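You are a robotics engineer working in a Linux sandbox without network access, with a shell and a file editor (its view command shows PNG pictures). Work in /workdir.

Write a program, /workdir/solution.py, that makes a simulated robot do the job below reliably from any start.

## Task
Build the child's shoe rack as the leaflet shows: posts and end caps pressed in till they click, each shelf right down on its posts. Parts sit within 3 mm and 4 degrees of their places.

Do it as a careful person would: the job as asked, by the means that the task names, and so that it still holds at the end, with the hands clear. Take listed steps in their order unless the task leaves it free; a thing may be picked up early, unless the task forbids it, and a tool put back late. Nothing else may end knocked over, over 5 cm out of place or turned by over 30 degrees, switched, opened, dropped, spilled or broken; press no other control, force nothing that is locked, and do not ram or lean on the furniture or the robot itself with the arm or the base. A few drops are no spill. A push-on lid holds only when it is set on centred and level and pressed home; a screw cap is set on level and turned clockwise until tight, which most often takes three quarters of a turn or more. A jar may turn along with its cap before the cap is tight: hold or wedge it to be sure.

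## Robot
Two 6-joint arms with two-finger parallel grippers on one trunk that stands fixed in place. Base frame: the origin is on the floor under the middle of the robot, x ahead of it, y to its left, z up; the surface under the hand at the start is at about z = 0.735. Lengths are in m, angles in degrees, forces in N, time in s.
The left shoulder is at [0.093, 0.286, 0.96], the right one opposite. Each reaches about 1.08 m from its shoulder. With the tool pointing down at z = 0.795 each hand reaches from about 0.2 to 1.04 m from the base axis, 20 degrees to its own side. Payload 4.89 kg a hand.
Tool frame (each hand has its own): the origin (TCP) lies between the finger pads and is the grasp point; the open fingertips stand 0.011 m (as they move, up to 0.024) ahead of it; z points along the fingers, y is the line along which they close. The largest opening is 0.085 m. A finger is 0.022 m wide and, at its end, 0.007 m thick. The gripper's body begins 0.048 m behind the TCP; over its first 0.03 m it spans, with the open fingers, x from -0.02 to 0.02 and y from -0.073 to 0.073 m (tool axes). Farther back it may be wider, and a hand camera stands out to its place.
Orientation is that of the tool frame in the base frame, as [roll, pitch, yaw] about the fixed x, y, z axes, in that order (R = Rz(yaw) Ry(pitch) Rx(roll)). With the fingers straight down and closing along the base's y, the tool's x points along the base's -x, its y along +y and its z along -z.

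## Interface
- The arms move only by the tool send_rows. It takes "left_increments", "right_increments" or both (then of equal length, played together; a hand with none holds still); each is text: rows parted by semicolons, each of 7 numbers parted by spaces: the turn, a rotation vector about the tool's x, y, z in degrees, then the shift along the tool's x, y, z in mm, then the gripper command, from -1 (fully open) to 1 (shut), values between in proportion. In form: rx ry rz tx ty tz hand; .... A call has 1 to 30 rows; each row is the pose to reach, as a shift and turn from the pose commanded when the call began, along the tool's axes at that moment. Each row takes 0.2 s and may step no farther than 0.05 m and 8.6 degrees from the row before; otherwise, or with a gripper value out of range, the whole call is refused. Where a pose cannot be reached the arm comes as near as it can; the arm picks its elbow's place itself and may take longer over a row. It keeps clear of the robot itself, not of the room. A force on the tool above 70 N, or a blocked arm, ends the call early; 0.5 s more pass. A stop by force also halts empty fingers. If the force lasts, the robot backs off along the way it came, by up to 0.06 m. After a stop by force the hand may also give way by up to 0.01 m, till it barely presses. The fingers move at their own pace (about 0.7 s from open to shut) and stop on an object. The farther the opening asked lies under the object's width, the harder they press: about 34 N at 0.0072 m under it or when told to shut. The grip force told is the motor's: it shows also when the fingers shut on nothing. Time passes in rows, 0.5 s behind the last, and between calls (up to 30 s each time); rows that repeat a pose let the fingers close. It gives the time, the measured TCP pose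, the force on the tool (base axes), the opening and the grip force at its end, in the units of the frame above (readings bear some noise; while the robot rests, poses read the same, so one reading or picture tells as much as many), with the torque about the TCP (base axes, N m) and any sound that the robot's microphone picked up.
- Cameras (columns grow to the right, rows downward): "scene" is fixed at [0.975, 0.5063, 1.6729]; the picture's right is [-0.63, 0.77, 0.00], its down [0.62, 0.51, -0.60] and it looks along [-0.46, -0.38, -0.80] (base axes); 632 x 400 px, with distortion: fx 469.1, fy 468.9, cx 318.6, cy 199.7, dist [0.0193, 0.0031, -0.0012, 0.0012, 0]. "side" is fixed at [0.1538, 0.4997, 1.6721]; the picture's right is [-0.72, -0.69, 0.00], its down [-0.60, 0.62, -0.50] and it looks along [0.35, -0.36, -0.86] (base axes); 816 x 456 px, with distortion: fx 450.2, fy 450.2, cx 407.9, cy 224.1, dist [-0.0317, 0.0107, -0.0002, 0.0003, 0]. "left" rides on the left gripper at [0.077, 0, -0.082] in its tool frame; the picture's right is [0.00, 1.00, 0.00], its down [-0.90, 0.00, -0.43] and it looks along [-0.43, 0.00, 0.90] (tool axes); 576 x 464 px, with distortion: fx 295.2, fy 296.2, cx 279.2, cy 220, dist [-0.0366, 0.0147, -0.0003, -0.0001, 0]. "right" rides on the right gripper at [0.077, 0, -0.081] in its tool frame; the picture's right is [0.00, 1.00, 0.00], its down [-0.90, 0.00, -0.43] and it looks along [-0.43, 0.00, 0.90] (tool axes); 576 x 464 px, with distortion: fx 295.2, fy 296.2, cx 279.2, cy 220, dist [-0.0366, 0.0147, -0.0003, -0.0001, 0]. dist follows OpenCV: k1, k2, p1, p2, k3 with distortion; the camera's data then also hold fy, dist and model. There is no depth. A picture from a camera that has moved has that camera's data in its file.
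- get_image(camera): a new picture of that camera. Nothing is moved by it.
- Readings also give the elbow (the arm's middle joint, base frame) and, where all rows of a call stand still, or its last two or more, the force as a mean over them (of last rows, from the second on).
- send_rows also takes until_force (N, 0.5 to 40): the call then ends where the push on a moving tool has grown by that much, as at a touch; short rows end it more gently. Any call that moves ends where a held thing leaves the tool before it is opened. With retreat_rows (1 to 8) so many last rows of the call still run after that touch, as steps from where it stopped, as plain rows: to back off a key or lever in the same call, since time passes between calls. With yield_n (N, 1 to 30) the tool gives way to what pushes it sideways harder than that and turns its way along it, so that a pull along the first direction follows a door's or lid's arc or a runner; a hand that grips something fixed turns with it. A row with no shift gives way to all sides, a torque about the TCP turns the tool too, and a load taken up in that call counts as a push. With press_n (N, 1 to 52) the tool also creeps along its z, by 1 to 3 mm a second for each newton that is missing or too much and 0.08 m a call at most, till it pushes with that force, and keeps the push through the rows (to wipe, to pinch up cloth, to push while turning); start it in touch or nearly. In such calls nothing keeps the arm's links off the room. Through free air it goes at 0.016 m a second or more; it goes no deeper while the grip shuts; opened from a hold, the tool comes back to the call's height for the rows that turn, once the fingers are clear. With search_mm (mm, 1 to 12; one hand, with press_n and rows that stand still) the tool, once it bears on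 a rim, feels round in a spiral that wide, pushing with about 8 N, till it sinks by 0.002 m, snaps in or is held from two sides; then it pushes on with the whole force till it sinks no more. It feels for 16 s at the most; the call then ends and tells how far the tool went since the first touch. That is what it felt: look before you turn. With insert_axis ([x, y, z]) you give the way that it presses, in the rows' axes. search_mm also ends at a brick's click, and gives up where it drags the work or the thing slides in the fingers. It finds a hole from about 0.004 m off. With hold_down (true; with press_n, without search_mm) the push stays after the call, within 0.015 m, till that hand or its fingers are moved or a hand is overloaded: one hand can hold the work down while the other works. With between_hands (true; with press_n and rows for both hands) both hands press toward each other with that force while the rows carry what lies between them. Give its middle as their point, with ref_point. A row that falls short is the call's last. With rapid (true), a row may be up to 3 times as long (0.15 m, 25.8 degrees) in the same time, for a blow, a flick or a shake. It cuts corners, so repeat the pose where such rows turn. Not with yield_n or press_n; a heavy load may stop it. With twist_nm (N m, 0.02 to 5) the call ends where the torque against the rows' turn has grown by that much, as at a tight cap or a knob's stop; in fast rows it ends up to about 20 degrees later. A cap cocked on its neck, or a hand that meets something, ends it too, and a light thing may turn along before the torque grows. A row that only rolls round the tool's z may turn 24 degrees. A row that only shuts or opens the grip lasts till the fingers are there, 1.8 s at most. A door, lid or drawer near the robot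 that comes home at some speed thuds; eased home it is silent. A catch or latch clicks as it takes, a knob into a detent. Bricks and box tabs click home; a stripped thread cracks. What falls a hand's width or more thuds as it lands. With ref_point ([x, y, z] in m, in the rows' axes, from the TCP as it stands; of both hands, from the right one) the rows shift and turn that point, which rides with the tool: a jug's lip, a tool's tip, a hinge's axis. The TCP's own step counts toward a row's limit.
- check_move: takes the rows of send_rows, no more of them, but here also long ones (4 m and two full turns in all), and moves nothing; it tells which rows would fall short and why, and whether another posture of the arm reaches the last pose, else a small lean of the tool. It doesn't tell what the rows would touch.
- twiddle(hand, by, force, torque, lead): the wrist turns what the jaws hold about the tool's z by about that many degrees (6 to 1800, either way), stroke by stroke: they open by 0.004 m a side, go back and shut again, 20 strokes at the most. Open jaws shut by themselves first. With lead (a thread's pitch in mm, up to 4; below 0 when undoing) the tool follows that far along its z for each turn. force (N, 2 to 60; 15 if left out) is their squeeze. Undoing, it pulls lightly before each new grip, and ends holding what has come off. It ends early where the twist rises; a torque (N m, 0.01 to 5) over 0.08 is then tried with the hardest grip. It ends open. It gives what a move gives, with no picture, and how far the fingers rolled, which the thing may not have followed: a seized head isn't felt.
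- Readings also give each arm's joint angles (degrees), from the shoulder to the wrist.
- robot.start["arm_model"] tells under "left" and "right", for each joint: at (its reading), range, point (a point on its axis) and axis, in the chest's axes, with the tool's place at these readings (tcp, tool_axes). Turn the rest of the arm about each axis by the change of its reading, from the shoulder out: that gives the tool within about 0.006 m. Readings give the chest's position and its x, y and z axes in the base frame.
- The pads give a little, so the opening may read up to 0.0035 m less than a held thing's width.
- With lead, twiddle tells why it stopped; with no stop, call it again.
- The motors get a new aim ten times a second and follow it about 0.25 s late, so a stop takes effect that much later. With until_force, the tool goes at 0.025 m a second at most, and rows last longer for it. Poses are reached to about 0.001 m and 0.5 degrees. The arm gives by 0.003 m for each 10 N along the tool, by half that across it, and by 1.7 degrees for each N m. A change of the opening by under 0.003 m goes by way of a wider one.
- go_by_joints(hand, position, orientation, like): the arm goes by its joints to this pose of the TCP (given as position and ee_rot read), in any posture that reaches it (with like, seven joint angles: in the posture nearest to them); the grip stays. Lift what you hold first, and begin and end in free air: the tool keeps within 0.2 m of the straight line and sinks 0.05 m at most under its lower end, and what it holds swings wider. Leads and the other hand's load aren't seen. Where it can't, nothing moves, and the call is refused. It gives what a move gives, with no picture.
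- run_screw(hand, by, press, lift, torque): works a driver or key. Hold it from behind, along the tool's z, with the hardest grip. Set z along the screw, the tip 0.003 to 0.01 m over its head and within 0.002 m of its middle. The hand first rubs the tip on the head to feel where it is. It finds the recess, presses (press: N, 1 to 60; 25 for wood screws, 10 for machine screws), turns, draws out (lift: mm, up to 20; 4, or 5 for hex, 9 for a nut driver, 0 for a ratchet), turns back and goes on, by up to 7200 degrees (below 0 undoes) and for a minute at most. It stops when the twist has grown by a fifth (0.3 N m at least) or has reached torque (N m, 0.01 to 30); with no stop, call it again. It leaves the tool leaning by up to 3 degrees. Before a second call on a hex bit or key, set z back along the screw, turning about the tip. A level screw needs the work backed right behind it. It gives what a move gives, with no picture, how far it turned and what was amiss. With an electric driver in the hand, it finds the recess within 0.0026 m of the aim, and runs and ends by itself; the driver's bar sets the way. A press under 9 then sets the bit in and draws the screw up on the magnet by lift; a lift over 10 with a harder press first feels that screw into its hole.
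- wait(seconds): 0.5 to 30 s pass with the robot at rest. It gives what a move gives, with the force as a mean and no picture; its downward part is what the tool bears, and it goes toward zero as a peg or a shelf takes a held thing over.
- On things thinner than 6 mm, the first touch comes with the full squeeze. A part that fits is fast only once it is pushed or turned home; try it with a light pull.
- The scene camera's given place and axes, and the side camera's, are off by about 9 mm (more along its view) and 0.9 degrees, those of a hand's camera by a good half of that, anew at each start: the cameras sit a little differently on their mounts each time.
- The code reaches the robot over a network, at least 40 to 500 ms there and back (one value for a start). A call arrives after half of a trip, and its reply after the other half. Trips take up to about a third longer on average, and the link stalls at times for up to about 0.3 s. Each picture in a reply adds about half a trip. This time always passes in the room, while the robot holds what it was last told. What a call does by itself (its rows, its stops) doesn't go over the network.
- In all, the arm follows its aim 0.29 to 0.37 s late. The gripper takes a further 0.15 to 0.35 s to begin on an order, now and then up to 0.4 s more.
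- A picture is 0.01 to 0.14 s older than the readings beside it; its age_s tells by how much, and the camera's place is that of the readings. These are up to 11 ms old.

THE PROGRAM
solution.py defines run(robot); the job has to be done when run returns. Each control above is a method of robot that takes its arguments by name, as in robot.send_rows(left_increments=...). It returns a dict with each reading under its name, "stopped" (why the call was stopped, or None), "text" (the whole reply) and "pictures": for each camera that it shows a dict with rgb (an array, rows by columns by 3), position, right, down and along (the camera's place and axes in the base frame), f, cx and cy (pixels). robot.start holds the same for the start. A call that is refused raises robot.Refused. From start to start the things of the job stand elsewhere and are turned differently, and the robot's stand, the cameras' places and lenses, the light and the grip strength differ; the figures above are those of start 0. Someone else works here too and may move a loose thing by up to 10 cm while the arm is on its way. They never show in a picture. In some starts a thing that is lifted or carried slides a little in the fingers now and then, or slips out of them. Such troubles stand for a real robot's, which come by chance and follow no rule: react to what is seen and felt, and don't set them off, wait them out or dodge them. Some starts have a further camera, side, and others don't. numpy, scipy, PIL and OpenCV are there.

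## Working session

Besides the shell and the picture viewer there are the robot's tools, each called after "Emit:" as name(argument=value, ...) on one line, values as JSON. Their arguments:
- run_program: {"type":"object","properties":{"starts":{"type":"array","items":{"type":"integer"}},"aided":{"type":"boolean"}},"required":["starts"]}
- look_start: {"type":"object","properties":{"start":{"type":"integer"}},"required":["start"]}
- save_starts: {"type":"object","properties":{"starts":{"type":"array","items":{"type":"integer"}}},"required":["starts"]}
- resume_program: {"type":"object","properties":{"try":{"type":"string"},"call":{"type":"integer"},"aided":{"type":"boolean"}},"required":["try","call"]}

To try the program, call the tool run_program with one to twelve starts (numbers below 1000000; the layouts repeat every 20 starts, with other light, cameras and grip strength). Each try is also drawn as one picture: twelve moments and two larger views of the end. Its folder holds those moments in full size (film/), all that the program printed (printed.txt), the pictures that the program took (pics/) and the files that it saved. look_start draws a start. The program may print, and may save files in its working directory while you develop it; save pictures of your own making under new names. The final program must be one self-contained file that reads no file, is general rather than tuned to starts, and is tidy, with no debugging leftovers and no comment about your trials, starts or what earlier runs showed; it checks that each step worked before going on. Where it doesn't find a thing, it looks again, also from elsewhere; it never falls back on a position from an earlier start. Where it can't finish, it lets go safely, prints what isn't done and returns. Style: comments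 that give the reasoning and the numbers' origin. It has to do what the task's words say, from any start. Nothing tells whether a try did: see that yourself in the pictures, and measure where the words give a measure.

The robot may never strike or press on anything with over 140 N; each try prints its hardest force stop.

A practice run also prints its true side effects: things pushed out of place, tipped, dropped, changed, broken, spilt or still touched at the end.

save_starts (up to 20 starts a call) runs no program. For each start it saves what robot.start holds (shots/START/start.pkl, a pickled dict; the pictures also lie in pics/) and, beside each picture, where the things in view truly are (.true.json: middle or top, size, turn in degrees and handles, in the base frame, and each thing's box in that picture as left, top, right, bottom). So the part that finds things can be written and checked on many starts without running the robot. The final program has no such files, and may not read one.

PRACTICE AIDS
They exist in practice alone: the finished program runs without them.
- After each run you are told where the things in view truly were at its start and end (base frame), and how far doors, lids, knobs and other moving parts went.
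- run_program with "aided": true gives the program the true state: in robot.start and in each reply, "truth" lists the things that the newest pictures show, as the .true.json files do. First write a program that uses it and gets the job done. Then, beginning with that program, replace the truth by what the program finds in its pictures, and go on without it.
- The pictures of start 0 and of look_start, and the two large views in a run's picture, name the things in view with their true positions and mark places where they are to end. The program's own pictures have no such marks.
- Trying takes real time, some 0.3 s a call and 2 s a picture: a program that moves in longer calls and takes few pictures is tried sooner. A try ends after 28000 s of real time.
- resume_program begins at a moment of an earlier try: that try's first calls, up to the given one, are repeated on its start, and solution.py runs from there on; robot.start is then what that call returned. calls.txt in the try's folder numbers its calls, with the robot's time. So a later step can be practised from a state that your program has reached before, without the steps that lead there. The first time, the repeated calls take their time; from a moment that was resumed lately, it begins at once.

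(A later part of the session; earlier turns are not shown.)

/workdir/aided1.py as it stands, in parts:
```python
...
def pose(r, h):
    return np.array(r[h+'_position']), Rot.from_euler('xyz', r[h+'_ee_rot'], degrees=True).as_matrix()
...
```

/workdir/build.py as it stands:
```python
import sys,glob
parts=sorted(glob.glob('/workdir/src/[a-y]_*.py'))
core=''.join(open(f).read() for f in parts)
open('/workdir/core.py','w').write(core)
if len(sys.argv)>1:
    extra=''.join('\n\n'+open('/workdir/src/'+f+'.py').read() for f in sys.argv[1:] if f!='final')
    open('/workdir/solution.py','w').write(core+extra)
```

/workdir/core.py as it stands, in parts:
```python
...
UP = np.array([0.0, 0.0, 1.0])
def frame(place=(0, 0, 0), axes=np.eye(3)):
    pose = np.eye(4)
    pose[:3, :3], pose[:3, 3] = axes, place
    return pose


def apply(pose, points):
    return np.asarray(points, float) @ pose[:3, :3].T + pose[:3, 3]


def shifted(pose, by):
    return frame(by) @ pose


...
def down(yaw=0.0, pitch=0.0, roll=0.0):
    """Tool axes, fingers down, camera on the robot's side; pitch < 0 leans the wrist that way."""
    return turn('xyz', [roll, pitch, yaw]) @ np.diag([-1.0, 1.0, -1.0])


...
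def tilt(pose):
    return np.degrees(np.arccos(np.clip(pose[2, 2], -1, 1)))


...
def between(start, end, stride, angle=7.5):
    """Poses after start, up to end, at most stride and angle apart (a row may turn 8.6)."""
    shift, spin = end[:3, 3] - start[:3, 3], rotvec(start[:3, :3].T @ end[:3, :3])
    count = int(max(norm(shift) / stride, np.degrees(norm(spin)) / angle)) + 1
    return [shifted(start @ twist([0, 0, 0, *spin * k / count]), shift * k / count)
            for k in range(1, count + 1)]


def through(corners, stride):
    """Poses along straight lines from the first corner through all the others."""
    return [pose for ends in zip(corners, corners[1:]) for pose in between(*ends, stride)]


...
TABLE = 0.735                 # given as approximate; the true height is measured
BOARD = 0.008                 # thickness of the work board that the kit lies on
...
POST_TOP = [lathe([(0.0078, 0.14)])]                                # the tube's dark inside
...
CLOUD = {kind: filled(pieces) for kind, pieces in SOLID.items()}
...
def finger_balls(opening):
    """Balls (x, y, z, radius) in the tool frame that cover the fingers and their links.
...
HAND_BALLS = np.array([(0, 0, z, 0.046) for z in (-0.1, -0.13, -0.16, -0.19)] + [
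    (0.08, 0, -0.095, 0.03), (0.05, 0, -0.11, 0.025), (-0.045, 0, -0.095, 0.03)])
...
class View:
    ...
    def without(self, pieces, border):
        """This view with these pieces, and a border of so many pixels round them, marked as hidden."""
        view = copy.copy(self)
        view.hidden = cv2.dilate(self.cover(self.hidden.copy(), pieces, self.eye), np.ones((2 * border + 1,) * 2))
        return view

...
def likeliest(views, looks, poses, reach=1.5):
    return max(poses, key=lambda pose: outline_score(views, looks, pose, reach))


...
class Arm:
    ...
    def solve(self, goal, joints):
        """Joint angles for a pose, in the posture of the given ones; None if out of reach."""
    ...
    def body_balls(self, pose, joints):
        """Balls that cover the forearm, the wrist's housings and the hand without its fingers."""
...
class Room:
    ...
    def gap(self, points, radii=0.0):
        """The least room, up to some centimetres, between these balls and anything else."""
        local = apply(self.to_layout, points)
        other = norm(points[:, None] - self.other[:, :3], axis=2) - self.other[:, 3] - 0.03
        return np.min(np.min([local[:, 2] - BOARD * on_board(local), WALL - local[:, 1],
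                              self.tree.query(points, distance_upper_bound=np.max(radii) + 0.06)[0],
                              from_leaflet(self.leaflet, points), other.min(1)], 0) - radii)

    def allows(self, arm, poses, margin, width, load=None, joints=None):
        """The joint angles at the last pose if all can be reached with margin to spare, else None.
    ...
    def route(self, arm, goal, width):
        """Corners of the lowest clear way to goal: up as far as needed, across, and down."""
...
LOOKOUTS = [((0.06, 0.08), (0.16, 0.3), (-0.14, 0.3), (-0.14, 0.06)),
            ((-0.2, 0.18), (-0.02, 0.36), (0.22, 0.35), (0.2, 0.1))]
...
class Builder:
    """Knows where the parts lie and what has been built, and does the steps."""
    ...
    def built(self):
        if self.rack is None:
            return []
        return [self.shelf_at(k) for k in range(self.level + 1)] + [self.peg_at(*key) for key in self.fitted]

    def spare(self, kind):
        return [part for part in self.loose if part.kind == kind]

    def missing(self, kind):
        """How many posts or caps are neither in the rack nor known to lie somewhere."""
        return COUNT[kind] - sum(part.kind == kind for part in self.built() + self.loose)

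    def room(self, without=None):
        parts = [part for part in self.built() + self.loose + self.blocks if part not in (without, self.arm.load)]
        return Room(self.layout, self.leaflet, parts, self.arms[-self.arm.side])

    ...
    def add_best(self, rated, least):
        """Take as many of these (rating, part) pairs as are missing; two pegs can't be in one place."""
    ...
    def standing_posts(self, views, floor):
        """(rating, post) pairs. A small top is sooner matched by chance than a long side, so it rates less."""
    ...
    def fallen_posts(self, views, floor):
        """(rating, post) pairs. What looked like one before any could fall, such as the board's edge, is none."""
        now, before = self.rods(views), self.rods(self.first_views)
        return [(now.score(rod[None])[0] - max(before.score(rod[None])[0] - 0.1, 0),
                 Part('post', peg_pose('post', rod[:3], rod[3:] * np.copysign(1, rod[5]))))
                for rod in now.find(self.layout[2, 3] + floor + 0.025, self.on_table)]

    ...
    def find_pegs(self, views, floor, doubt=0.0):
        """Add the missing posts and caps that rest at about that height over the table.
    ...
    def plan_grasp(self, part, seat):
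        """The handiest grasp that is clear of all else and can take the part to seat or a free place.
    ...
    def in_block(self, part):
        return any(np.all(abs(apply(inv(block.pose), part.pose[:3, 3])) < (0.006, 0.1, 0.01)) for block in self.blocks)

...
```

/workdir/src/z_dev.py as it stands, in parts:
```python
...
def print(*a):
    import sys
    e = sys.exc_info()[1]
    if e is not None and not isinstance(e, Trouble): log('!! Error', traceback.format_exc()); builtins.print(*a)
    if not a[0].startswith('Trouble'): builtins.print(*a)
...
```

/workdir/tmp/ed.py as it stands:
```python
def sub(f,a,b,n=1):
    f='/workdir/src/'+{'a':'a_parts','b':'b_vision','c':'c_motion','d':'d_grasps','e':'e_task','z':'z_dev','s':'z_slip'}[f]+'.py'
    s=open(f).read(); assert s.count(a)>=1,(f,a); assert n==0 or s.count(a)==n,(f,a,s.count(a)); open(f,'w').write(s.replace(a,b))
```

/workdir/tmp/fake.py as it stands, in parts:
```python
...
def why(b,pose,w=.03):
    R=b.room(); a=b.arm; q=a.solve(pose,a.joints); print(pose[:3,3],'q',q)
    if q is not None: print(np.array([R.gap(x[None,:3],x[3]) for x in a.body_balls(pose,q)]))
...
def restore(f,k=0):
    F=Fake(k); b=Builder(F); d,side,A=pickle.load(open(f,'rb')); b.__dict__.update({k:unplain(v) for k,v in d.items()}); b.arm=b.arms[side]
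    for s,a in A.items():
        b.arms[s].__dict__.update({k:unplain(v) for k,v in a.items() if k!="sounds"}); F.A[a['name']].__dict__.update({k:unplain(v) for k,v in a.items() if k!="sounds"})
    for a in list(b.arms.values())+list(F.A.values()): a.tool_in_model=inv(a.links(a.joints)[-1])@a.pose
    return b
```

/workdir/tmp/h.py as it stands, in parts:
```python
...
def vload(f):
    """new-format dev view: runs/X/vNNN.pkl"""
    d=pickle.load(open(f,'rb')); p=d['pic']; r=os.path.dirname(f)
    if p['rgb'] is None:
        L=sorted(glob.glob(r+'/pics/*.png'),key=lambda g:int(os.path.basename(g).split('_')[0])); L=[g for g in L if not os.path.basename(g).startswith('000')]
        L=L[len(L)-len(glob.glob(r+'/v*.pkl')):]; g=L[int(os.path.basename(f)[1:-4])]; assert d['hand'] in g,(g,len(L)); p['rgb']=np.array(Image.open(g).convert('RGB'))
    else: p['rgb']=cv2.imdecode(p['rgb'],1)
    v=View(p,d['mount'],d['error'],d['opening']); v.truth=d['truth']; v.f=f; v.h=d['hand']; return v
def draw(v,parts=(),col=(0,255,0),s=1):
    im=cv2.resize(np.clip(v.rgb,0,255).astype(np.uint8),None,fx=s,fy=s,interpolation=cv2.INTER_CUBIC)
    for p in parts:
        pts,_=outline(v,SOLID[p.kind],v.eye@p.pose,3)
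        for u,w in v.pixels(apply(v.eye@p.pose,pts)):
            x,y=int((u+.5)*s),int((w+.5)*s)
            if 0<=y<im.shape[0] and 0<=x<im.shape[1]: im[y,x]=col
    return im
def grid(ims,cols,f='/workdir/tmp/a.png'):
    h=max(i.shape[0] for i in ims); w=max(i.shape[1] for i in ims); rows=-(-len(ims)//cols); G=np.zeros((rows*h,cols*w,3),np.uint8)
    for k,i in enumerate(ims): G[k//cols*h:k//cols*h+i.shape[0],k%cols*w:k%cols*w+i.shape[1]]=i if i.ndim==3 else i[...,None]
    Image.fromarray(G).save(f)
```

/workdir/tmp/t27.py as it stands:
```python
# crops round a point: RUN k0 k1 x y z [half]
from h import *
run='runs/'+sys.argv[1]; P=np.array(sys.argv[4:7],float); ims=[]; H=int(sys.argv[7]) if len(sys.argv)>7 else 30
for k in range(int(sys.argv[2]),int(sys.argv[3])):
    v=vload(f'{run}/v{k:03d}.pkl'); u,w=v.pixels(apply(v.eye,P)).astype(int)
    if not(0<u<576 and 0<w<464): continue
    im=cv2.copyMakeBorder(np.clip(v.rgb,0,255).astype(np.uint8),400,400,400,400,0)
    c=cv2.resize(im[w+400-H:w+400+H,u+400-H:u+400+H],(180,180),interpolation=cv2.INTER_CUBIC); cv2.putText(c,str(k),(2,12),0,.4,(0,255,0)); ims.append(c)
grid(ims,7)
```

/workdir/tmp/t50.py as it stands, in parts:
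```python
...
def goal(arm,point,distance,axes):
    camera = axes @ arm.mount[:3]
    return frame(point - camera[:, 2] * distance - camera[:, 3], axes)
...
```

```bash
cd /workdir && grep -n "thud\|FORCED\|push short\|put down\|stopped in row.* 4 \| 4 stopped" runs/036_start24/log.txt | grep -v snap | cut -c1-150; ls runs/036_start24 | grep -v pkl; cat runs/036_start24/printed.txt | head; echo; grep -n "thud\|FORCED" runs/036_start38/log.txt runs/036_start39/log.txt runs/036_start30/log.txt runs/036_start33/log.txt runs/036_start35/log.txt| cut -c1-150 | sed 's/runs.036_//'
```

```text
58: 184.9 #125 FORCED yellow [-24.7  56.7 211.8]
69: 241.5 #155     l [511.1 345.2 774.3] [0.1, 0.2, -1.5] 0.0175 4 stopped in row 
70: 244.8 #157   put down yellow [511.3 345.3 760.9] yaw -0.1 tilt 0.0 vs truth [ 1.3  0.3 -0.1] tilt 0
78: 264.5 #170     l [508.5 344.8 909.1] [-0.8, -1.0, 0.4] 0.026 None  thud
79: 265.9 #171 FORCED yellow [-92.7 301.9 163.7]
96: 333.6 #214   push short -0.9  
148: 471.7 #304 FORCED red [ -58.8 -156.2  346.4]
159: 525.8 #336     r [ 510.  -369.2  771.5] [0.1, -0.3, -2.6] 0.0181 4 stopped in row 
160: 528.7 #338   put down red [ 510.9 -287.1  761.5] yaw 0.0 tilt 179.6 vs truth [-2.1 -0.1  0.5] tilt 180
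169: 582.3 #360     l [533.2 344.6 773.1] [0.7, -0.4, -0.8] 0.0174 4 stopped in row 
170: 585.8 #362   put down red [497.2 344.6 760.9] yaw -0.1 tilt 0.0 vs truth [-2.8 -0.4 -0.1] tilt 0
178: 610.5 #375     l [ 533.1  246.1 1091.2] [0.5, 0.3, -0.2] 0.0259 None  thud, thud
179: 612.2 #376 FORCED red [-71.2 203.3 345.4]
201: 710.6 #432     l [497.2 290.8 770.7] [-0.1, -0.5, -1.5] 0.0178 4 stopped in row 
202: 713.5 #434   put down red [497.9 372.8 761.2] yaw -0.2 tilt 179.9 vs truth [ 0.9 -0.2  0.2] tilt 180
211: 767.1 #456     r [ 549.1 -261.7  773.4] [0.2, 0.0, -2.0] 0.0176 4 stopped in row 
212: 770.0 #458   put down red [ 513.1 -261.8  760.9] yaw -0.1 tilt 0.0 vs truth [ 1.1 -0.8 -0.1] tilt 0
226: 807.8 #478   push short 0.5  
calls.txt
film
film.png
log.txt
pics
printed.txt
solution.py
The shoe rack is built.
125:F-yellow; 171:F-yellow; 304:F-red; 376:F-red; 402:the fingers met something on their way t

start38/log.txt:58: 171.6 #122     l [558.1 111.9 956.8] [-0.6, 0.4, -0.6] 0.0001 None  thud
start38/log.txt:59: 171.6 #122 FORCED yellow [-44.7 118.9 208.6]
start38/log.txt:84: 286.1 #186     l [510.5 267.1 919.2] [0.6, 0.6, 0.2] 0.0261 None  thud
start38/log.txt:85: 287.5 #187 FORCED yellow [-91.4 274.  172.5]
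start38/log.txt:163: 517.7 #329 FORCED red [ -56.7 -164.2  347.3]
start38/log.txt:186: 675.3 #401     l [ 517.1  244.  1089.1] [-0.2, -0.8, -0.7] 0.026 None  thud
start38/log.txt:187: 676.6 #402 FORCED red [-85.7 250.9 342.2]
start39/log.txt:59: 190.1 #131 FORCED yellow [-55.6 159.  203.6]
start39/log.txt:81: 307.9 #192 FORCED yellow [-66.1 190.4 203.9]
start39/log.txt:160: 559.1 #340     r [ 398.1 -358.3 1033.9] [0.2, -0.8, 0.2] 0.0262 None  thud
start39/log.txt:161: 560.5 #341 FORCED red [-107.3 -343.5  287.4]
start39/log.txt:174: 626.6 #379 FORCED red [ -1.7  -3.2 339.1]
start30/log.txt:73: 226.2 #152 FORCED yellow [ -0.8  -3.5 209.6]
start30/log.txt:130: 394.6 #249 FORCED red [-28.  -74.1 352.1]
start30/log.txt:150: 486.6 #295     r [ 390.2 -208.8 1091.2] [0.2, -0.2, 0.4] 0.0255 None  thud
start30/log.txt:151: 488.0 #296 FORCED red [ -63.2 -206.   344.5]
start33/log.txt:60: 228.2 #125 FORCED yellow [ -1.5  -0.6 190.6]
start33/log.txt:63: 238.3 #127     l [511.7 186.2 868.7] [-1.3, -1.0, -0.9] 0.0207 4 stopped in row thud
start33/log.txt:83: 336.6 #173 FORCED yellow [-68.1 236.6 200.3]
start33/log.txt:170: 660.1 #331 FORCED red [-13.3 -53.7 352.3]
start33/log.txt:190: 766.6 #378     r [ 513.7 -147.7 1095.2] [-0.5, -0.2, -0.5] 0.026 None  thud
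start33/log.txt:191: 768.5 #379 FORCED red [ -39.2 -139.1  348.3]
start35/log.txt:118: 564.1 #292 FORCED yellow [ -0.    0.7 201.4]
start35/log.txt:200: 855.2 #446     r [ 617.3   -9.9 1096.5] [-0.5, -0.2, -0.4] 0.026 None  thud
start35/log.txt:201: 856.7 #447 FORCED red [ -34.5 -101.9  350.9]
start35/log.txt:221: 951.7 #494     r [ 567.9 -197.7 1083.9] [-0.6, 0.4, -0.1] 0.0261 None  thud
start35/log.txt:222: 953.4 #495 FORCED red [ -83.5 -289.7  337.2]
```

```bash
cd /workdir && sed -n 34,112p runs/036_start35/log.txt | grep -v "settle" | cut -c1-165
```

```text
 141.8 #85   held p29 0.92 d [ 0.5 -0.8 -0.3] post [768.  213.1 876.3] yaw -0.0 tilt 0.4 vs truth [0.  0.1 0.3] tilt 0 
 141.8 #85   rack p29 0.88 d [-1.1  0.2  1.7] blue [651.4  91.7 762.1] yaw 0.1 tilt 0.0 vs truth [-0.6 -0.3  1.1] tilt 0
 144.2 #87   held p30 0.65 d [0.1 0.  0.1] post [748.1 212.8 854.4] yaw -0.0 tilt 0.3 vs truth [ 0.1 -0.2  0.4] tilt 0 
 147.8 #88     l [748.2 212.8 889.9] [-0.2, 0.0, 1.0] 0.0186 10 stopped in row snap
 147.8 #88   push short -0.3 snap 
 150.9 #90 == fit_peg level 0 3
 150.9 #90   grasp left [ 0.  0. 30.] slant 0 at [  0.   0. 125.] way (1, array([ 0.,  0., 50.])) w 36 cpu 0.1
 153.5 #92   locate p31 0.98 post [725.2 350.9 817.5] yaw 0.0 tilt 0.0 vs truth [ 0.2 -0.1  0.5] tilt 0
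 155.1 #94   locate p32 0.92 post [724.8 351.1 817.6] yaw 0.0 tilt 0.0 vs truth [-0.2  0.1  0.6] tilt 0
 166.4 #100 !! inspect: the post lies badly in the fingers (pic 33, share 0.21)
 173.1 #102     l [812.3 392.5 880.7] [-0.1, -0.4, 0.7] 0.0187 4 stopped in row 
 176.4 #104   put down post [812.6 392.4 805.1] yaw 0.0 tilt 0.0 vs truth [ 87.6 -10.6 -11.9] tilt 0
 178.5 #105 == search level 0 3
 204.9 #122   rack p41 0.91 d [ 0.1 -0.4  0.7] blue [651.5  91.3 762.8] yaw -0.0 tilt 0.0 vs truth [-0.5 -0.7  1.8] tilt 0
 204.9 #122   found p41 cpu 7 missing 0 0 
      post [715.7 440.9 834.7] yaw 0.0 tilt 0.0 vs truth [ -9.3 -14.1  17.7] tilt 0
 204.9 #122 == fit_peg level 0 3
 215.6 #123   grasp left [ 0.  0. 60.] slant 0 at [  0.   0. 125.] way (1, array([ 0.,  0., 50.])) w 36 cpu 0.1
 218.2 #125 !! locate: the post is not where it was (pic 42, share 0.30)
 223.3 #127 == search level 0 3
 248.0 #144   rack p50 0.89 d [ 0.1 -0.  -0. ] blue [651.6  91.3 762.8] yaw -0.0 tilt 0.0 vs truth [-0.4 -0.7  1.8] tilt 0
 248.0 #144   found p50 cpu 7 missing 0 0 
      post [920.5 294.1 747.8] yaw -144.1 tilt 85.6 vs truth [-2.5  0.1  2.8] tilt 90
 248.0 #144 == set_out level 0 3
 271.9 #153   study p54 post [922.5 294.6 745.9] yaw 38.4 tilt 90.5 vs truth [-0.5  0.6  0.9] tilt 90
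 271.9 #153   grasp left [-15.   -0.5  38.4] slant 90 at [-21.7   5.8 120. ] way (6, array([ 0. , 21. , 57.8])) w 26 cpu 5.2
 291.8 #159 !! read: the post has left the fingers (pic 54, share 0.38)
 298.9 #162 == search level 0 3
 323.4 #179   rack p62 0.89 d [ 0.1  0.1 -0.2] blue [651.7  91.4 762.6] yaw -0.0 tilt 0.0 vs truth [-0.3 -0.6  1.6] tilt 0
 323.4 #179   found p62 cpu 8 missing 0 0 
      post [919.7 226.3 838.4] yaw 0.0 tilt 0.0 vs truth [ -9.3 -89.7  93.4] tilt 90
 323.4 #179 == fit_peg level 0 3
 333.3 #180   grasp left False cpu 0.5
 334.9 #181   grasp right False cpu 0.5
 334.9 #181 == set_out level 0 3
 336.6 #182   grasp left False cpu 2.9
 340.6 #183   grasp right False cpu 2.9
 340.6 #183 !! set_out: there is no room to grasp the post (pic 62, share 0.37)
 344.6 #184 == search level 0 3
 369.0 #201   rack p70 0.92 d [-0.1 -0.1 -0.1] blue [651.6  91.3 762.5] yaw -0.1 tilt 0.0 vs truth [-0.4 -0.7  1.5] tilt 0
 369.0 #201   found p70 cpu 8 missing 0 0 
      post [737.7 470.2 798.2] yaw 0.0 tilt 0.0 vs truth [ 12.7  15.2 -18.8] tilt 0
 369.0 #201 == fit_peg level 0 3
 369.0 #201   grasp left [ 0.  0. 45.] slant 0 at [  0.   0. 125.] way (1, array([ 0.,  0., 50.])) w 36 cpu 0.1
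 380.0 #203 !! locate: the post is not where it was (pic 71, share 0.27)
 384.8 #205 == search level 0 3
 409.4 #222   rack p79 0.91 d [-0.1  0.   0.1] blue [651.5  91.3 762.6] yaw -0.0 tilt 0.0 vs truth [-0.5 -0.7  1.6] tilt 0
 409.4 #222   found p79 cpu 7 missing 0 0 
      post [928.5 314.5 745.4] yaw -141.7 tilt 88.7 vs truth [-0.5 -1.5  0.4] tilt 90
 409.4 #222 == fit_peg level 0 3
 418.7 #223   grasp left [0. 0. 0.] slant 0 at [  0.   0. 125.] way (1, array([ 0.,  0., 50.])) w 36 cpu 0.1
 421.5 #225   locate p80 0.96 post [725.3 402.8 817.4] yaw 0.0 tilt 0.0 vs truth [ 0.3 -0.2  0.4] tilt 0
 425.6 #229   locate p81 0.98 post [725.3 402.9 817.4] yaw 0.0 tilt 0.0 vs truth [ 0.3 -0.1  0.4] tilt 0
 435.5 #234   held p82 0.81 d [ 0.3  0.4 -0.3] post [575.2 211.5 878.6] yaw 0.0 tilt 0.3 vs truth [ 0.2 -0.5  0.6] tilt 0 
 435.5 #234   rack p82 0.88 d [ 0.4 -0.1 -0.8] blue [651.9  91.2 761.8] yaw -0.1 tilt 0.0 vs truth [-0.1 -0.8  0.8] tilt 0
 439.0 #237   held p83 0.78 d [ 0.  -0.   0.1] post [555.8 212.4 853.5] yaw 0.0 tilt 0.2 vs truth [-0.2 -0.6  0.5] tilt 0 
 442.5 #238     l [554.8 212.7 889.2] [0.9, -0.1, 0.7] 0.0188 10 stopped in row snap
 442.5 #238   push short -0.3 snap 
 445.6 #240 == set_out level 0 4
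 463.3 #248   study p87 post [931.6 315.7 743.7] yaw 38.5 tilt 90.1 vs truth [ 2.6 -0.3 -1.3] tilt 90
 463.3 #248   grasp left [-15.   -0.1  38.5] slant 90 at [-21.7   5.8 120. ] way (4, array([ 0.,  0., 48.])) w 26 cpu 5.2
 489.1 #256     l [908.3 428.3 766.7] [0.6, 0.3, 0.5] 0.0187 4 stopped in row 
 492.1 #258   put down post [872.4 391.5 744.1] yaw 38.6 tilt 89.9 vs truth [-0.6  3.5 -0.9] tilt 90
 492.1 #258 == set_out level 0 4
 508.1 #266   study p91 post [874.1 389.3 744.4] yaw -140.8 tilt 90.8 vs truth [ 1.1  1.3 -0.6] tilt 90
 508.1 #266   grasp left [  0.  -34.2  39.2] slant 55 at [-18.4   0.  132.9] way (4, array([ 0.,  0., 48.])) w 36 cpu 0.4
 530.6 #274     l [865.7 373.5 865.6] [-0.4, -0.7, 0.9] 0.0186 4 stopped in row 
 533.7 #276   put down post [872.9 390.7 805.1] yaw 0.0 tilt 0.0 vs truth [0.9 1.7 0.1] tilt 180
 533.7 #276 == fit_shelf level 0 4
 538.1 #278   rack p92 0.92 d [-1.2  0.7  0.4] blue [650.7  92.  762.2] yaw 0.2 tilt 0.0 vs truth [-0.3 -0.   1.2] tilt 0
 541.3 #280   locate p93 0.84 yellow [546.9 395.4 762.2] yaw 0.0 tilt 0.0 vs truth [-0.1  0.4  1.2] tilt 0
 541.3 #280   grasp left [0. 0. 0.] slant 0 at [ 0.   0.  12.2] way (1, array([ 0.,  0., 50.])) w 29 cpu 0.0
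```

```bash
cd /workdir && cat > tmp/t54.py <<'EOF'
from fake import *
run='runs/036_start35'
v=vload(run+'/v033.pkl'); print([t for t in v.truth if 'post' in t['name'] and t['centre'][2]>.84], v.tool[:3,3])
v2=vload(run+'/v082.pkl')
b=restore('runs/036_start38/s439.pkl',18); red=b.spare('shelf')[0]
grid([draw(v),draw(v2),draw(vload('runs/036_start38/v135.pkl'),[red]),draw(vload('runs/036_start38/v133.pkl'),[red])],2)
EOF
tmp/r tmp/t54.py; grep "#439" runs/036_start38/log.txt | cut -c1-170
```

```text
[{'name': 'steel post', 'centre': [0.57, 0.222, 0.858], 'size': [0.019, 0.019, 0.14], 'yaw': -94.0, 'tilt': 1, 'foot_top_z': [0.788, 0.928]}] [0.57 0.22 0.93]
 732.9 #439   rack p147 0.80 d [-0.2  0.2  0.3] yellow [600.3 -11.5 905.5] yaw 0.5 tilt 0.0 vs truth [-0.7 -0.5  0.5] tilt 0
 732.9 #439   found p147 cpu 26 missing 0 0 
 732.9 #439 == fit_shelf level 1 8
 732.9 #439 == set_out level 1 8
 732.9 #439   grasp left [-42.4  -0.2   8.2] slant 0 at [ 0.   0.  12.2] way (1, array([-4.9, 33.4, 36.9])) w 29 cpu 0.4
 732.9 #439 !! pick: there is no clear way to the red (pic 147, share 0.30)
```

View /workdir/tmp/a.png

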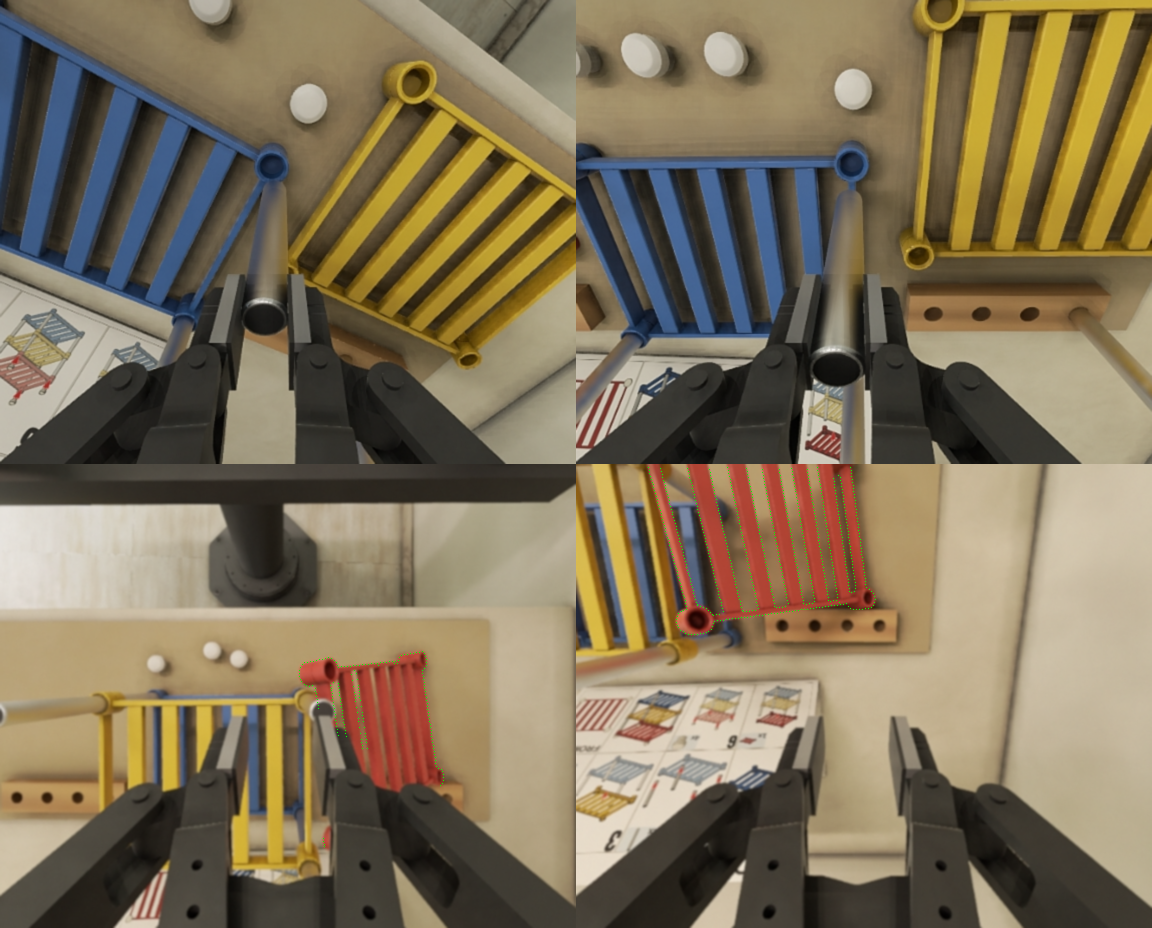

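```bash
cd /workdir && cat > tmp/t55.py <<'EOF'
from fake import *
b=restore('runs/036_start38/s439.pkl',18); red=b.spare('shelf')[0]; arm=b.arm; print(arm.name,arm.pose,arm.joints)
grasp,way,w=b.plan_grasp(red,None); goal=shifted(red.pose@grasp,way[-1]); R=b.room(); print(goal)
hand=np.vstack([finger_balls(.03),HAND_BALLS])
for height in np.arange(goal[2,3],1.3,.06):
    up, over = [shifted(pose, UP * max(0, height - pose[2, 3])) for pose in (arm.pose, goal)]
    q=arm.joints; out=[]
    for p in [up]+between(up,over,.025)+between(over,goal,.02):
        q=arm.solve(p,q)
        if q is None: out.append('X'); break
        B=arm.body_balls(p,q); out.append(round(1000*min(R.gap(B[:,:3],B[:,3]),R.gap(apply(p,hand[:,:3]),hand[:,3]))))
    print(round(height,2),out)
why(b,goal)
EOF
tmp/r tmp/t55.py
```

```text
left [[-1.   -0.    0.01  0.68]
 [-0.    1.    0.    0.12]
 [-0.01  0.   -1.    1.12]
 [ 0.    0.    0.    1.  ]] [14.5 25.1  0.  62.4 87.7 90.2 14.7]
[[-0.99 -0.1   0.1   0.55]
 [-0.14  0.73 -0.67  0.26]
 [-0.   -0.67 -0.74  0.89]
 [ 0.    0.    0.    1.  ]]
0.89 [48, 33, 28, 36, 51, 62, 52, 45, 43, 39, 36, 25, 9, 9]
0.95 [48, 37, 34, 43, 57, 74, 76, 72, 64, 45, 26, 9, 9, 9, 9, 9]
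1.01 [48, 42, 44, 56, 73, 92, 78, 53, 30, 9, 9, 9, 9, 9, 9, 9, 9]
1.07 [48, 48, 56, 71, 90, 87, 59, 33, 9, 9, 9, 9, 9, 9, 9, 9, 9, 9, 9]
1.13 [62, 66, 77, 92, 115, 87, 59, 33, 9, 9, 9, 9, 9, 9, 9, 9, 9, 9, 9, 9, 9, 9]
1.19 [162, 145, 131, 121, 115, 87, 59, 33, 9, 9, 9, 9, 9, 9, 9, 9, 9, 9, 9, 9, 9, 9, 9, 9, 9]
1.25 [169, 148, 133, 122, 115, 87, 59, 33, 9, 9, 9, 9, 9, 9, 9, 9, 9, 9, 9, 9, 9, 9, 9, 9, 9, 9, 9, 9]
[0.55 0.26 0.89] q [-17.66  11.07   0.   126.79 129.37  48.32 -12.75]
[0.09 0.07 0.06 0.04 0.03 0.01 0.13 0.06 0.11 0.1  0.18 0.19 0.17 0.15 0.19 0.21 0.19]
```

```bash
cd /workdir && cat > tmp/e5.py <<'EOF'
from ed import sub
sub('c','''        """Corners of the lowest clear way to goal: up as far as needed, across, and down."""
        load = None
        if arm.load:
            cloud = CLOUD[arm.load.kind]
            load = apply(arm.grip, cloud[::max(1, len(cloud) // 500)])
        lowest = min(arm.pose[2, 3], goal[2, 3])
        for height in np.arange(lowest, max(lowest + 0.01, TABLE + 0.56), 0.02):
            up, over = [shifted(pose, UP * max(0, height - pose[2, 3])) for pose in (arm.pose, goal)]
            joints = self.allows(arm, [up] + between(up, over, 0.025), 0.015, width, load)
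''','''        """Corners of the lowest roomy way to goal: up as far as needed, across, and down.

        Failing that, as next to the wall, the highest way that touches nothing.
        """
        load = slid = None
        if arm.load:   # on the way it may slide down in the fingers, by more than the margin
            cloud = CLOUD[arm.load.kind]
            load = apply(arm.grip, cloud[::max(1, len(cloud) // 300)])
            slid = np.vstack([load, load - 0.01 * arm.pose[2, :3]])
        lowest = min(arm.pose[2, 3], goal[2, 3])
        heights = np.arange(lowest, max(lowest + 0.01, TABLE + 0.56), 0.02)
        for height, margin in [(height, 0.015) for height in heights] + [(height, 0.003) for height in heights[::-3]]:
            up, over = [shifted(pose, UP * max(0, height - pose[2, 3])) for pose in (arm.pose, goal)]
            joints = self.allows(arm, [up] + between(up, over, 0.025), margin, width, slid)
''')
sub('e','''                if room.allows(arm, through(corners, 0.02), margin, width) is not None:
''','''                if (room.allows(arm, through(corners, 0.02), margin, width) is not None
                        and room.route(arm, corners[-2], width)):
''')
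sub('e','''        pose = likeliest([view], looks, [shifted(view.tool @ frame((0, aside / 1000, 0)) @ arm.grip, -UP * slide / 1000)
                                         for aside in range(-4, 5) for slide in range(-5, 17)])
''','''        pose = likeliest([view], looks, [shifted(view.tool @ frame((0, aside / 1000, 0)) @ arm.grip, -UP * slide / 1000)
                                         for aside in range(-4, 5) for slide in range(-5, FARTHEST_SLIDE[part.kind])])
''')
sub('e','''LEVEL_SHELF =''','''FARTHEST_SLIDE = {'post': 38, 'cap': 16, 'shelf': 23}   # in mm; then it is past the fingertips
LEVEL_SHELF =''')
EOF
tmp/r tmp/e5.py; python3 build.py z_dev; cat tmp/reg.py; cat > tmp/t56.py <<'EOF'
from fake import *
import core
run='runs/036_start35'
def V(a,b): return [vload(f'{run}/v{k:03d}.pkl') for k in range(a,b+1)]
first=V(6,9)+V(15,18); print([v.h for v in first])
_add=Builder.add_best
def add(self,rated,least):
    if least<.6: print('  ',[(round(r,2),tuple((p.middle*1e3).astype(int).tolist()),int(tilt(p.pose))) for r,p in sorted(rated,key=lambda x:-x[0])[:12] if min(norm(p.middle-q.middle) for q in self.loose+self.built())>.008][:5])
    _add(self,rated,least)
Builder.add_best=add
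for s,k in ((105,41),(127,50),(162,62),(184,70),(205,79)):
    b=restore(f'{run}/s{s:03d}.pkl',15); b.first_views=first; b.loose=b.spare('shelf'); b.mistakes=[]; b.find_pegs(V(k-7,k),0)
    print(s,[(p.middle*1e3,tilt(p.pose)) for p in b.spare('post') if not b.in_block(p)])
EOF
tmp/r tmp/t56.py
```

```text
# replay the detection of the first search after each drop (and the first one); prints misses / false finds
from fake import *
import re
runs=sys.argv[1:]
def views(run,ks): return [vload('runs/%s/v%03d.pkl'%(run,k)) for k in ks]
for run in runs:
    L=open('runs/%s/log.txt'%run).read().split('\n'); N={k:pickle.load(open('runs/%s/v%03d.pkl'%(run,k),'rb')) for k in range(len(glob.glob('runs/%s/v*.pkl'%run)))}
    k1=int(re.search(r'found p(\d+)','\n'.join(L))[1]); first=views(run,[k for k in range(1,k1+1) if N[k]['error'].any()]); todo=[]; drop=False
    for l in L:
        if 'FORCED' in l or 'left the fingers' in l: drop=True
        if '== search' in l and drop: todo.append(int(re.search(r'#(\d+)',l)[1])); drop=False
    leaflet=None
    for n in [int(re.search(r'#(\d+) +found','\n'.join(L))[1])]+todo:
        b=restore('runs/%s/s%03d.pkl'%(run,n)); b.mistakes=[]; b.first_views=first; t=time.time()
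        if leaflet is None: leaflet=search_leaflet(first,b.layout@frame((LEAFLET_AHEAD,0,0))); V=first; b.first_views=[]
        else: V=views(run,[k for k in N if N[k]['n']>n][:8])
        b.leaflet=leaflet; b.loose=b.spare('shelf')
        try:
            for s in b.loose: b.find_loose_shelf(V,s)
        except Trouble as e: print(e)
        b.find_pegs(V,0); T=[]
        for v in V:
            T+=[t_ for t_ in v.truth or [] if ('steel' in t_['name'] or 'cap' in t_['name']) and all(norm(np.subtract(t_['centre'],u['centre']))>.008 for u in T)]
        out=[]
        for p in b.loose:
            if p.kind=='shelf': continue
            u=min([u for u in T if ('cap' in u['name'])==(p.kind=='cap')],key=lambda u:norm(p.middle-u['centre'])); e=norm(p.middle-u['centre'])*1e3
            if e>4 or p.fallen or 12<u['tilt']<168: out.append('%s e%d t%d/%d'%(p.kind,e,tilt(p.pose),u['tilt']))
        for u in T:
            if min(norm(p.middle-u['centre']) for p in b.loose+b.built())>.02: out.append('MISSED %s %s t%d'%(u['name'],(apply(inv(b.layout),u['centre'])*1e3).round(),u['tilt']))
        print(run,n,'L%d'%b.level,b.missing('post'),b.missing('cap'),'%ds'%(time.time()-t),out,flush=True)
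['left', 'left', 'left', 'left', 'right', 'right', 'right', 'right']
   [(np.float64(0.43), (715, 440, 834), 0), (np.float64(0.4), (733, 469, 798), 0), (np.float64(0.37), (755, 195, 804), 0), (np.float64(0.34), (739, -19, 849), 0), (np.float64(0.33), (715, -257, 833), 0)]
   [(np.float64(0.92), (500, 214, 757), 0), (np.float64(0.9), (476, 61, 757), 0), (np.float64(0.89), (476, 121, 757), 0), (np.float64(0.81), (476, 1, 757), 0)]
105 [(array([715.72, 440.88, 834.65]), np.float64(0.0))]
   [(np.float64(0.53), (920, 294, 747), 85), (np.float64(0.53), (919, 293, 748), 84), (np.float64(0.5), (915, 292, 751), 82), (np.float64(0.46), (717, 442, 830), 0), (np.float64(0.45), (924, 296, 747), 85)]
   [(np.float64(0.92), (476, 1, 757), 0), (np.float64(0.92), (476, 121, 757), 0), (np.float64(0.91), (500, 214, 757), 0), (np.float64(0.87), (476, 61, 757), 0)]
127 [(array([920.57, 294.1 , 747.97]), np.float64(85.23067618919364))]
   [(np.float64(0.47), (732, 465, 802), 0), (np.float64(0.45), (919, 226, 838), 0), (np.float64(0.41), (754, -12, 796), 0), (np.float64(0.41), (718, -263, 823), 0), (np.float64(0.38), (737, -234, 795), 0)]
   [(np.float64(0.91), (476, 121, 757), 0), (np.float64(0.91), (500, 214, 757), 0), (np.float64(0.87), (475, 61, 757), 0), (np.float64(0.86), (475, 2, 757), 0)]
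162 [(array([919.74, 226.33, 838.41]), np.float64(0.0))]
   [(np.float64(0.51), (717, 444, 829), 0), (np.float64(0.45), (737, 470, 798), 0), (np.float64(0.44), (767, -48, 804), 0), (np.float64(0.37), (708, 431, 845), 0), (np.float64(0.34), (769, 232, 798), 0)]
   [(np.float64(0.93), (476, 121, 757), 0), (np.float64(0.92), (476, 61, 757), 0), (np.float64(0.89), (500, 214, 757), 0), (np.float64(0.88), (476, 2, 757), 0)]
184 [(array([717.04, 444.93, 829.4 ]), np.float64(0.0))]
   [(np.float64(0.64), (928, 314, 745), 88), (np.float64(0.64), (929, 315, 744), 88), (np.float64(0.63), (930, 316, 745), 87), (np.float64(0.6), (931, 316, 747), 85), (np.float64(0.51), (719, 445, 828), 0)]
   [(np.float64(0.89), (476, 1, 757), 0), (np.float64(0.87), (476, 121, 757), 0), (np.float64(0.85), (475, 61, 757), 0), (np.float64(0.84), (500, 214, 757), 0)]
205 [(array([928.45, 314.52, 745.25]), np.float64(88.15891762060063))]
```

```bash
cd /workdir && tmp/r tmp/t27.py 036_start35 34 71 .925 .305 .745 50
```

```text
(no output)
```

View /workdir/tmp/a.png

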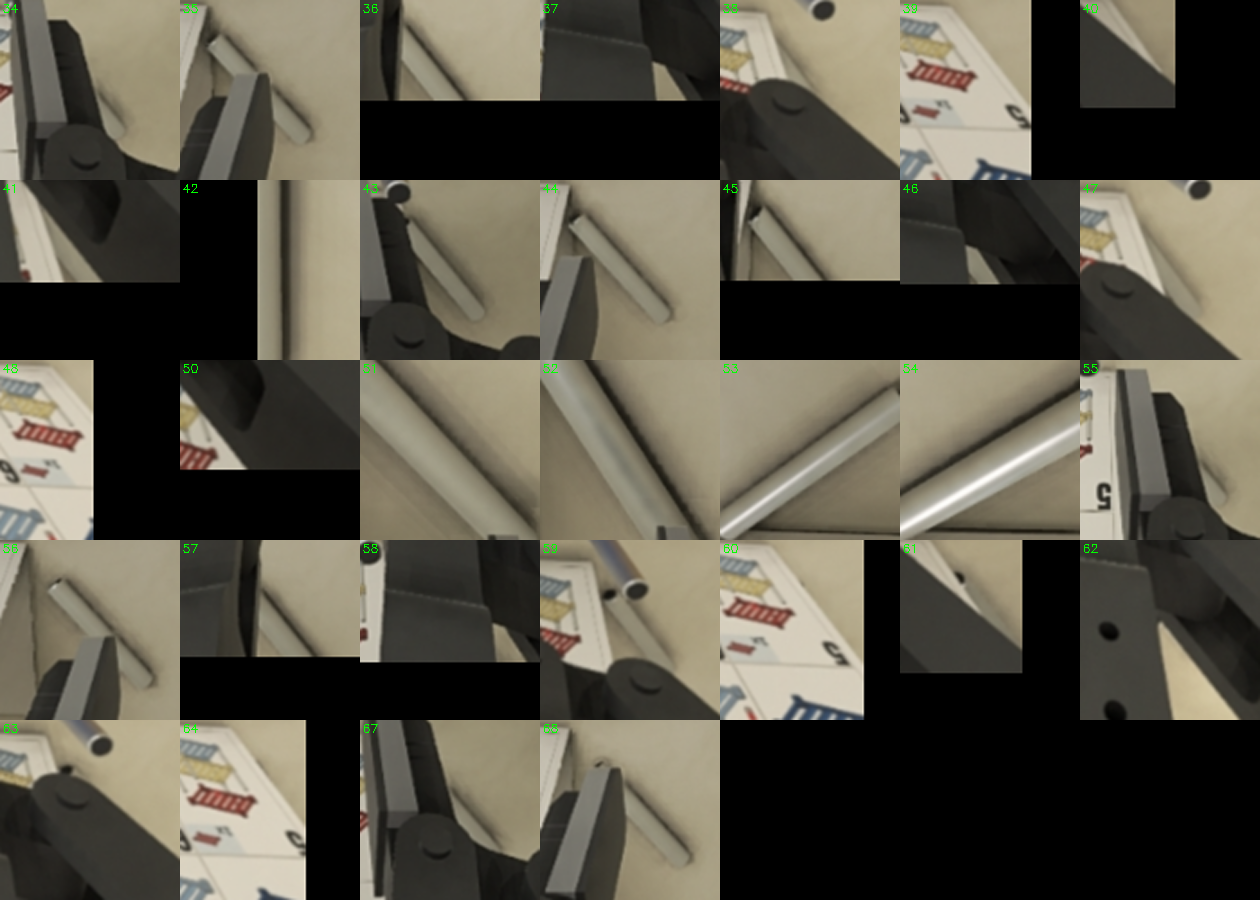

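```bash
cd /workdir && cat > tmp/e6.py <<'EOF'
from ed import sub
sub('e','''            standing = self.standing_posts(views, floor)
            self.add_best(standing, 0.65)
            if self.missing('post'):
                self.add_best(standing + (self.fallen_posts(views, floor) if self.first_views else []), 0.4 - doubt / 2)
''','''            self.add_best(self.standing_posts(views, floor), 0.65)
        if self.missing('post'):   # a known post's top in one view and anything in another would make a ghost
            tops = [apply(part.pose, POST_TOP[0]) for part in self.built() + self.loose if part.kind == 'post']
            rated = self.standing_posts([view.without(tops, 2) for view in views], floor)
            self.add_best(rated + (self.fallen_posts(views, floor) if self.first_views else []), 0.4 - doubt / 2)
''')
sub('e','''        for lookouts in LOOKOUTS:
''','''        for lookouts, doubt in zip(LOOKOUTS, (-0.14, 0)):   # rather more views than a doubtful find
''')
sub('e','''            self.find_pegs(views, 0)
''','''            self.find_pegs(views, 0, doubt)
''')
sub('e','''    def find_pegs(self, views, floor, doubt=0.0):''','''    def find_pegs(self, views, floor, doubt):''')
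sub('e','''STOREY * self.level + BOARD)''','''STOREY * self.level + BOARD, doubt)''')
EOF
tmp/r tmp/e6.py; python3 build.py z_dev; sed -i 's/b.find_pegs(V(k-7,k),0)/b.find_pegs(V(k-7,k),0,-.14)/; s/if least<.6:/if least<.6 and rated and rated[0][1].kind=="post":/' tmp/t56.py; sed -i 's/b.find_pegs(V,0)/b.find_pegs(V,0,0)/' tmp/reg.py; tmp/r tmp/t56.py; tmp/r tmp/reg.py 026_start2 026_start4 026_start10 026_start19 036_start38 036_start39 2>&1 | cut -c1-220
```

```text
['left', 'left', 'left', 'left', 'right', 'right', 'right', 'right']
   [(np.float64(0.27), (758, 338, 778), 71), (np.float64(0.27), (759, 321, 763), 81), (np.float64(0.26), (764, 324, 756), 78), (np.float64(0.25), (889, 233, 797), 0), (np.float64(0.23), (551, 123, 822), 0)]
105 []
   [(np.float64(0.53), (920, 294, 747), 85), (np.float64(0.53), (919, 293, 748), 84), (np.float64(0.5), (915, 292, 751), 82), (np.float64(0.45), (924, 296, 747), 85), (np.float64(0.31), (918, 145, 843), 0)]
127 [(array([920.57, 294.1 , 747.97]), np.float64(85.23067618919364))]
   [(np.float64(0.45), (919, 226, 838), 0), (np.float64(0.35), (758, 350, 766), 88), (np.float64(0.32), (758, 342, 769), 88), (np.float64(0.31), (759, 331, 766), 88), (np.float64(0.31), (759, 331, 766), 89)]
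162 []
   [(np.float64(0.3), (755, 325, 774), 76), (np.float64(0.3), (711, 232, 796), 0), (np.float64(0.29), (758, 325, 765), 83), (np.float64(0.26), (580, 232, 798), 0), (np.float64(0.25), (548, 68, 766), 79)]
184 []
   [(np.float64(0.64), (928, 314, 745), 88), (np.float64(0.64), (929, 315, 744), 88), (np.float64(0.63), (930, 316, 745), 87), (np.float64(0.6), (931, 316, 747), 85), (np.float64(0.34), (762, 348, 769), 68)]
205 [(array([928.45, 314.52, 745.25]), np.float64(88.15891762060063))]
026_start2 54 L0 0 0 9s []
026_start2 66 L0 0 0 4s []
026_start2 96 L0 0 0 8s ['post e2 t85/90']
026_start2 251 L0 0 0 9s []
026_start2 408 L2 0 0 2s []
026_start2 437 L2 0 0 2s ['cap e0 t72/74']
026_start4 42 L0 0 0 8s []
026_start4 71 L0 0 0 9s ['post e2 t88/90', 'post e20 t0/0', 'MISSED steel post [  74. -440.   82.] t0']
026_start4 119 L0 0 0 8s ['post e23 t0/0', 'MISSED steel post [  75. -441.   82.] t0']
026_start10 42 L0 0 0 8s ['cap e7 t0/0']
026_start10 54 L0 0 0 8s []
026_start10 86 L0 0 0 10s ['post e2 t76/103']
026_start19 42 L0 0 0 8s []
026_start19 54 L0 0 0 19s ['post e6 t0/0']
026_start19 102 L0 0 0 9s []
036_start38 42 L0 0 0 8s ['cap e22 t180/0', 'MISSED end cap [-153. -125.   23.] t0']
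036_start38 124 L0 0 1 10s ['MISSED end cap [-330.   98. -721.] t90']
036_start38 190 L0 0 1 4s ['MISSED end cap [-330.   98. -721.] t90']
036_start38 331 L1 0 1 10s ['MISSED end cap [-330.   98. -721.] t90']
036_start38 405 L1 0 1 10s ['MISSED end cap [-330.   98. -721.] t90']
036_start39 54 L0 0 0 10s []
036_start39 133 L0 0 2 13s ['post e4 t0/0', 'MISSED end cap [-174.  136.   23.] t0', 'MISSED end cap [-176.   29.   23.] t0']
036_start39 195 L0 0 1 12s ['MISSED end cap [-174.  136.   23.] t0']
036_start39 343 L1 0 0 4s []
036_start39 382 L1 0 0 7s []
```

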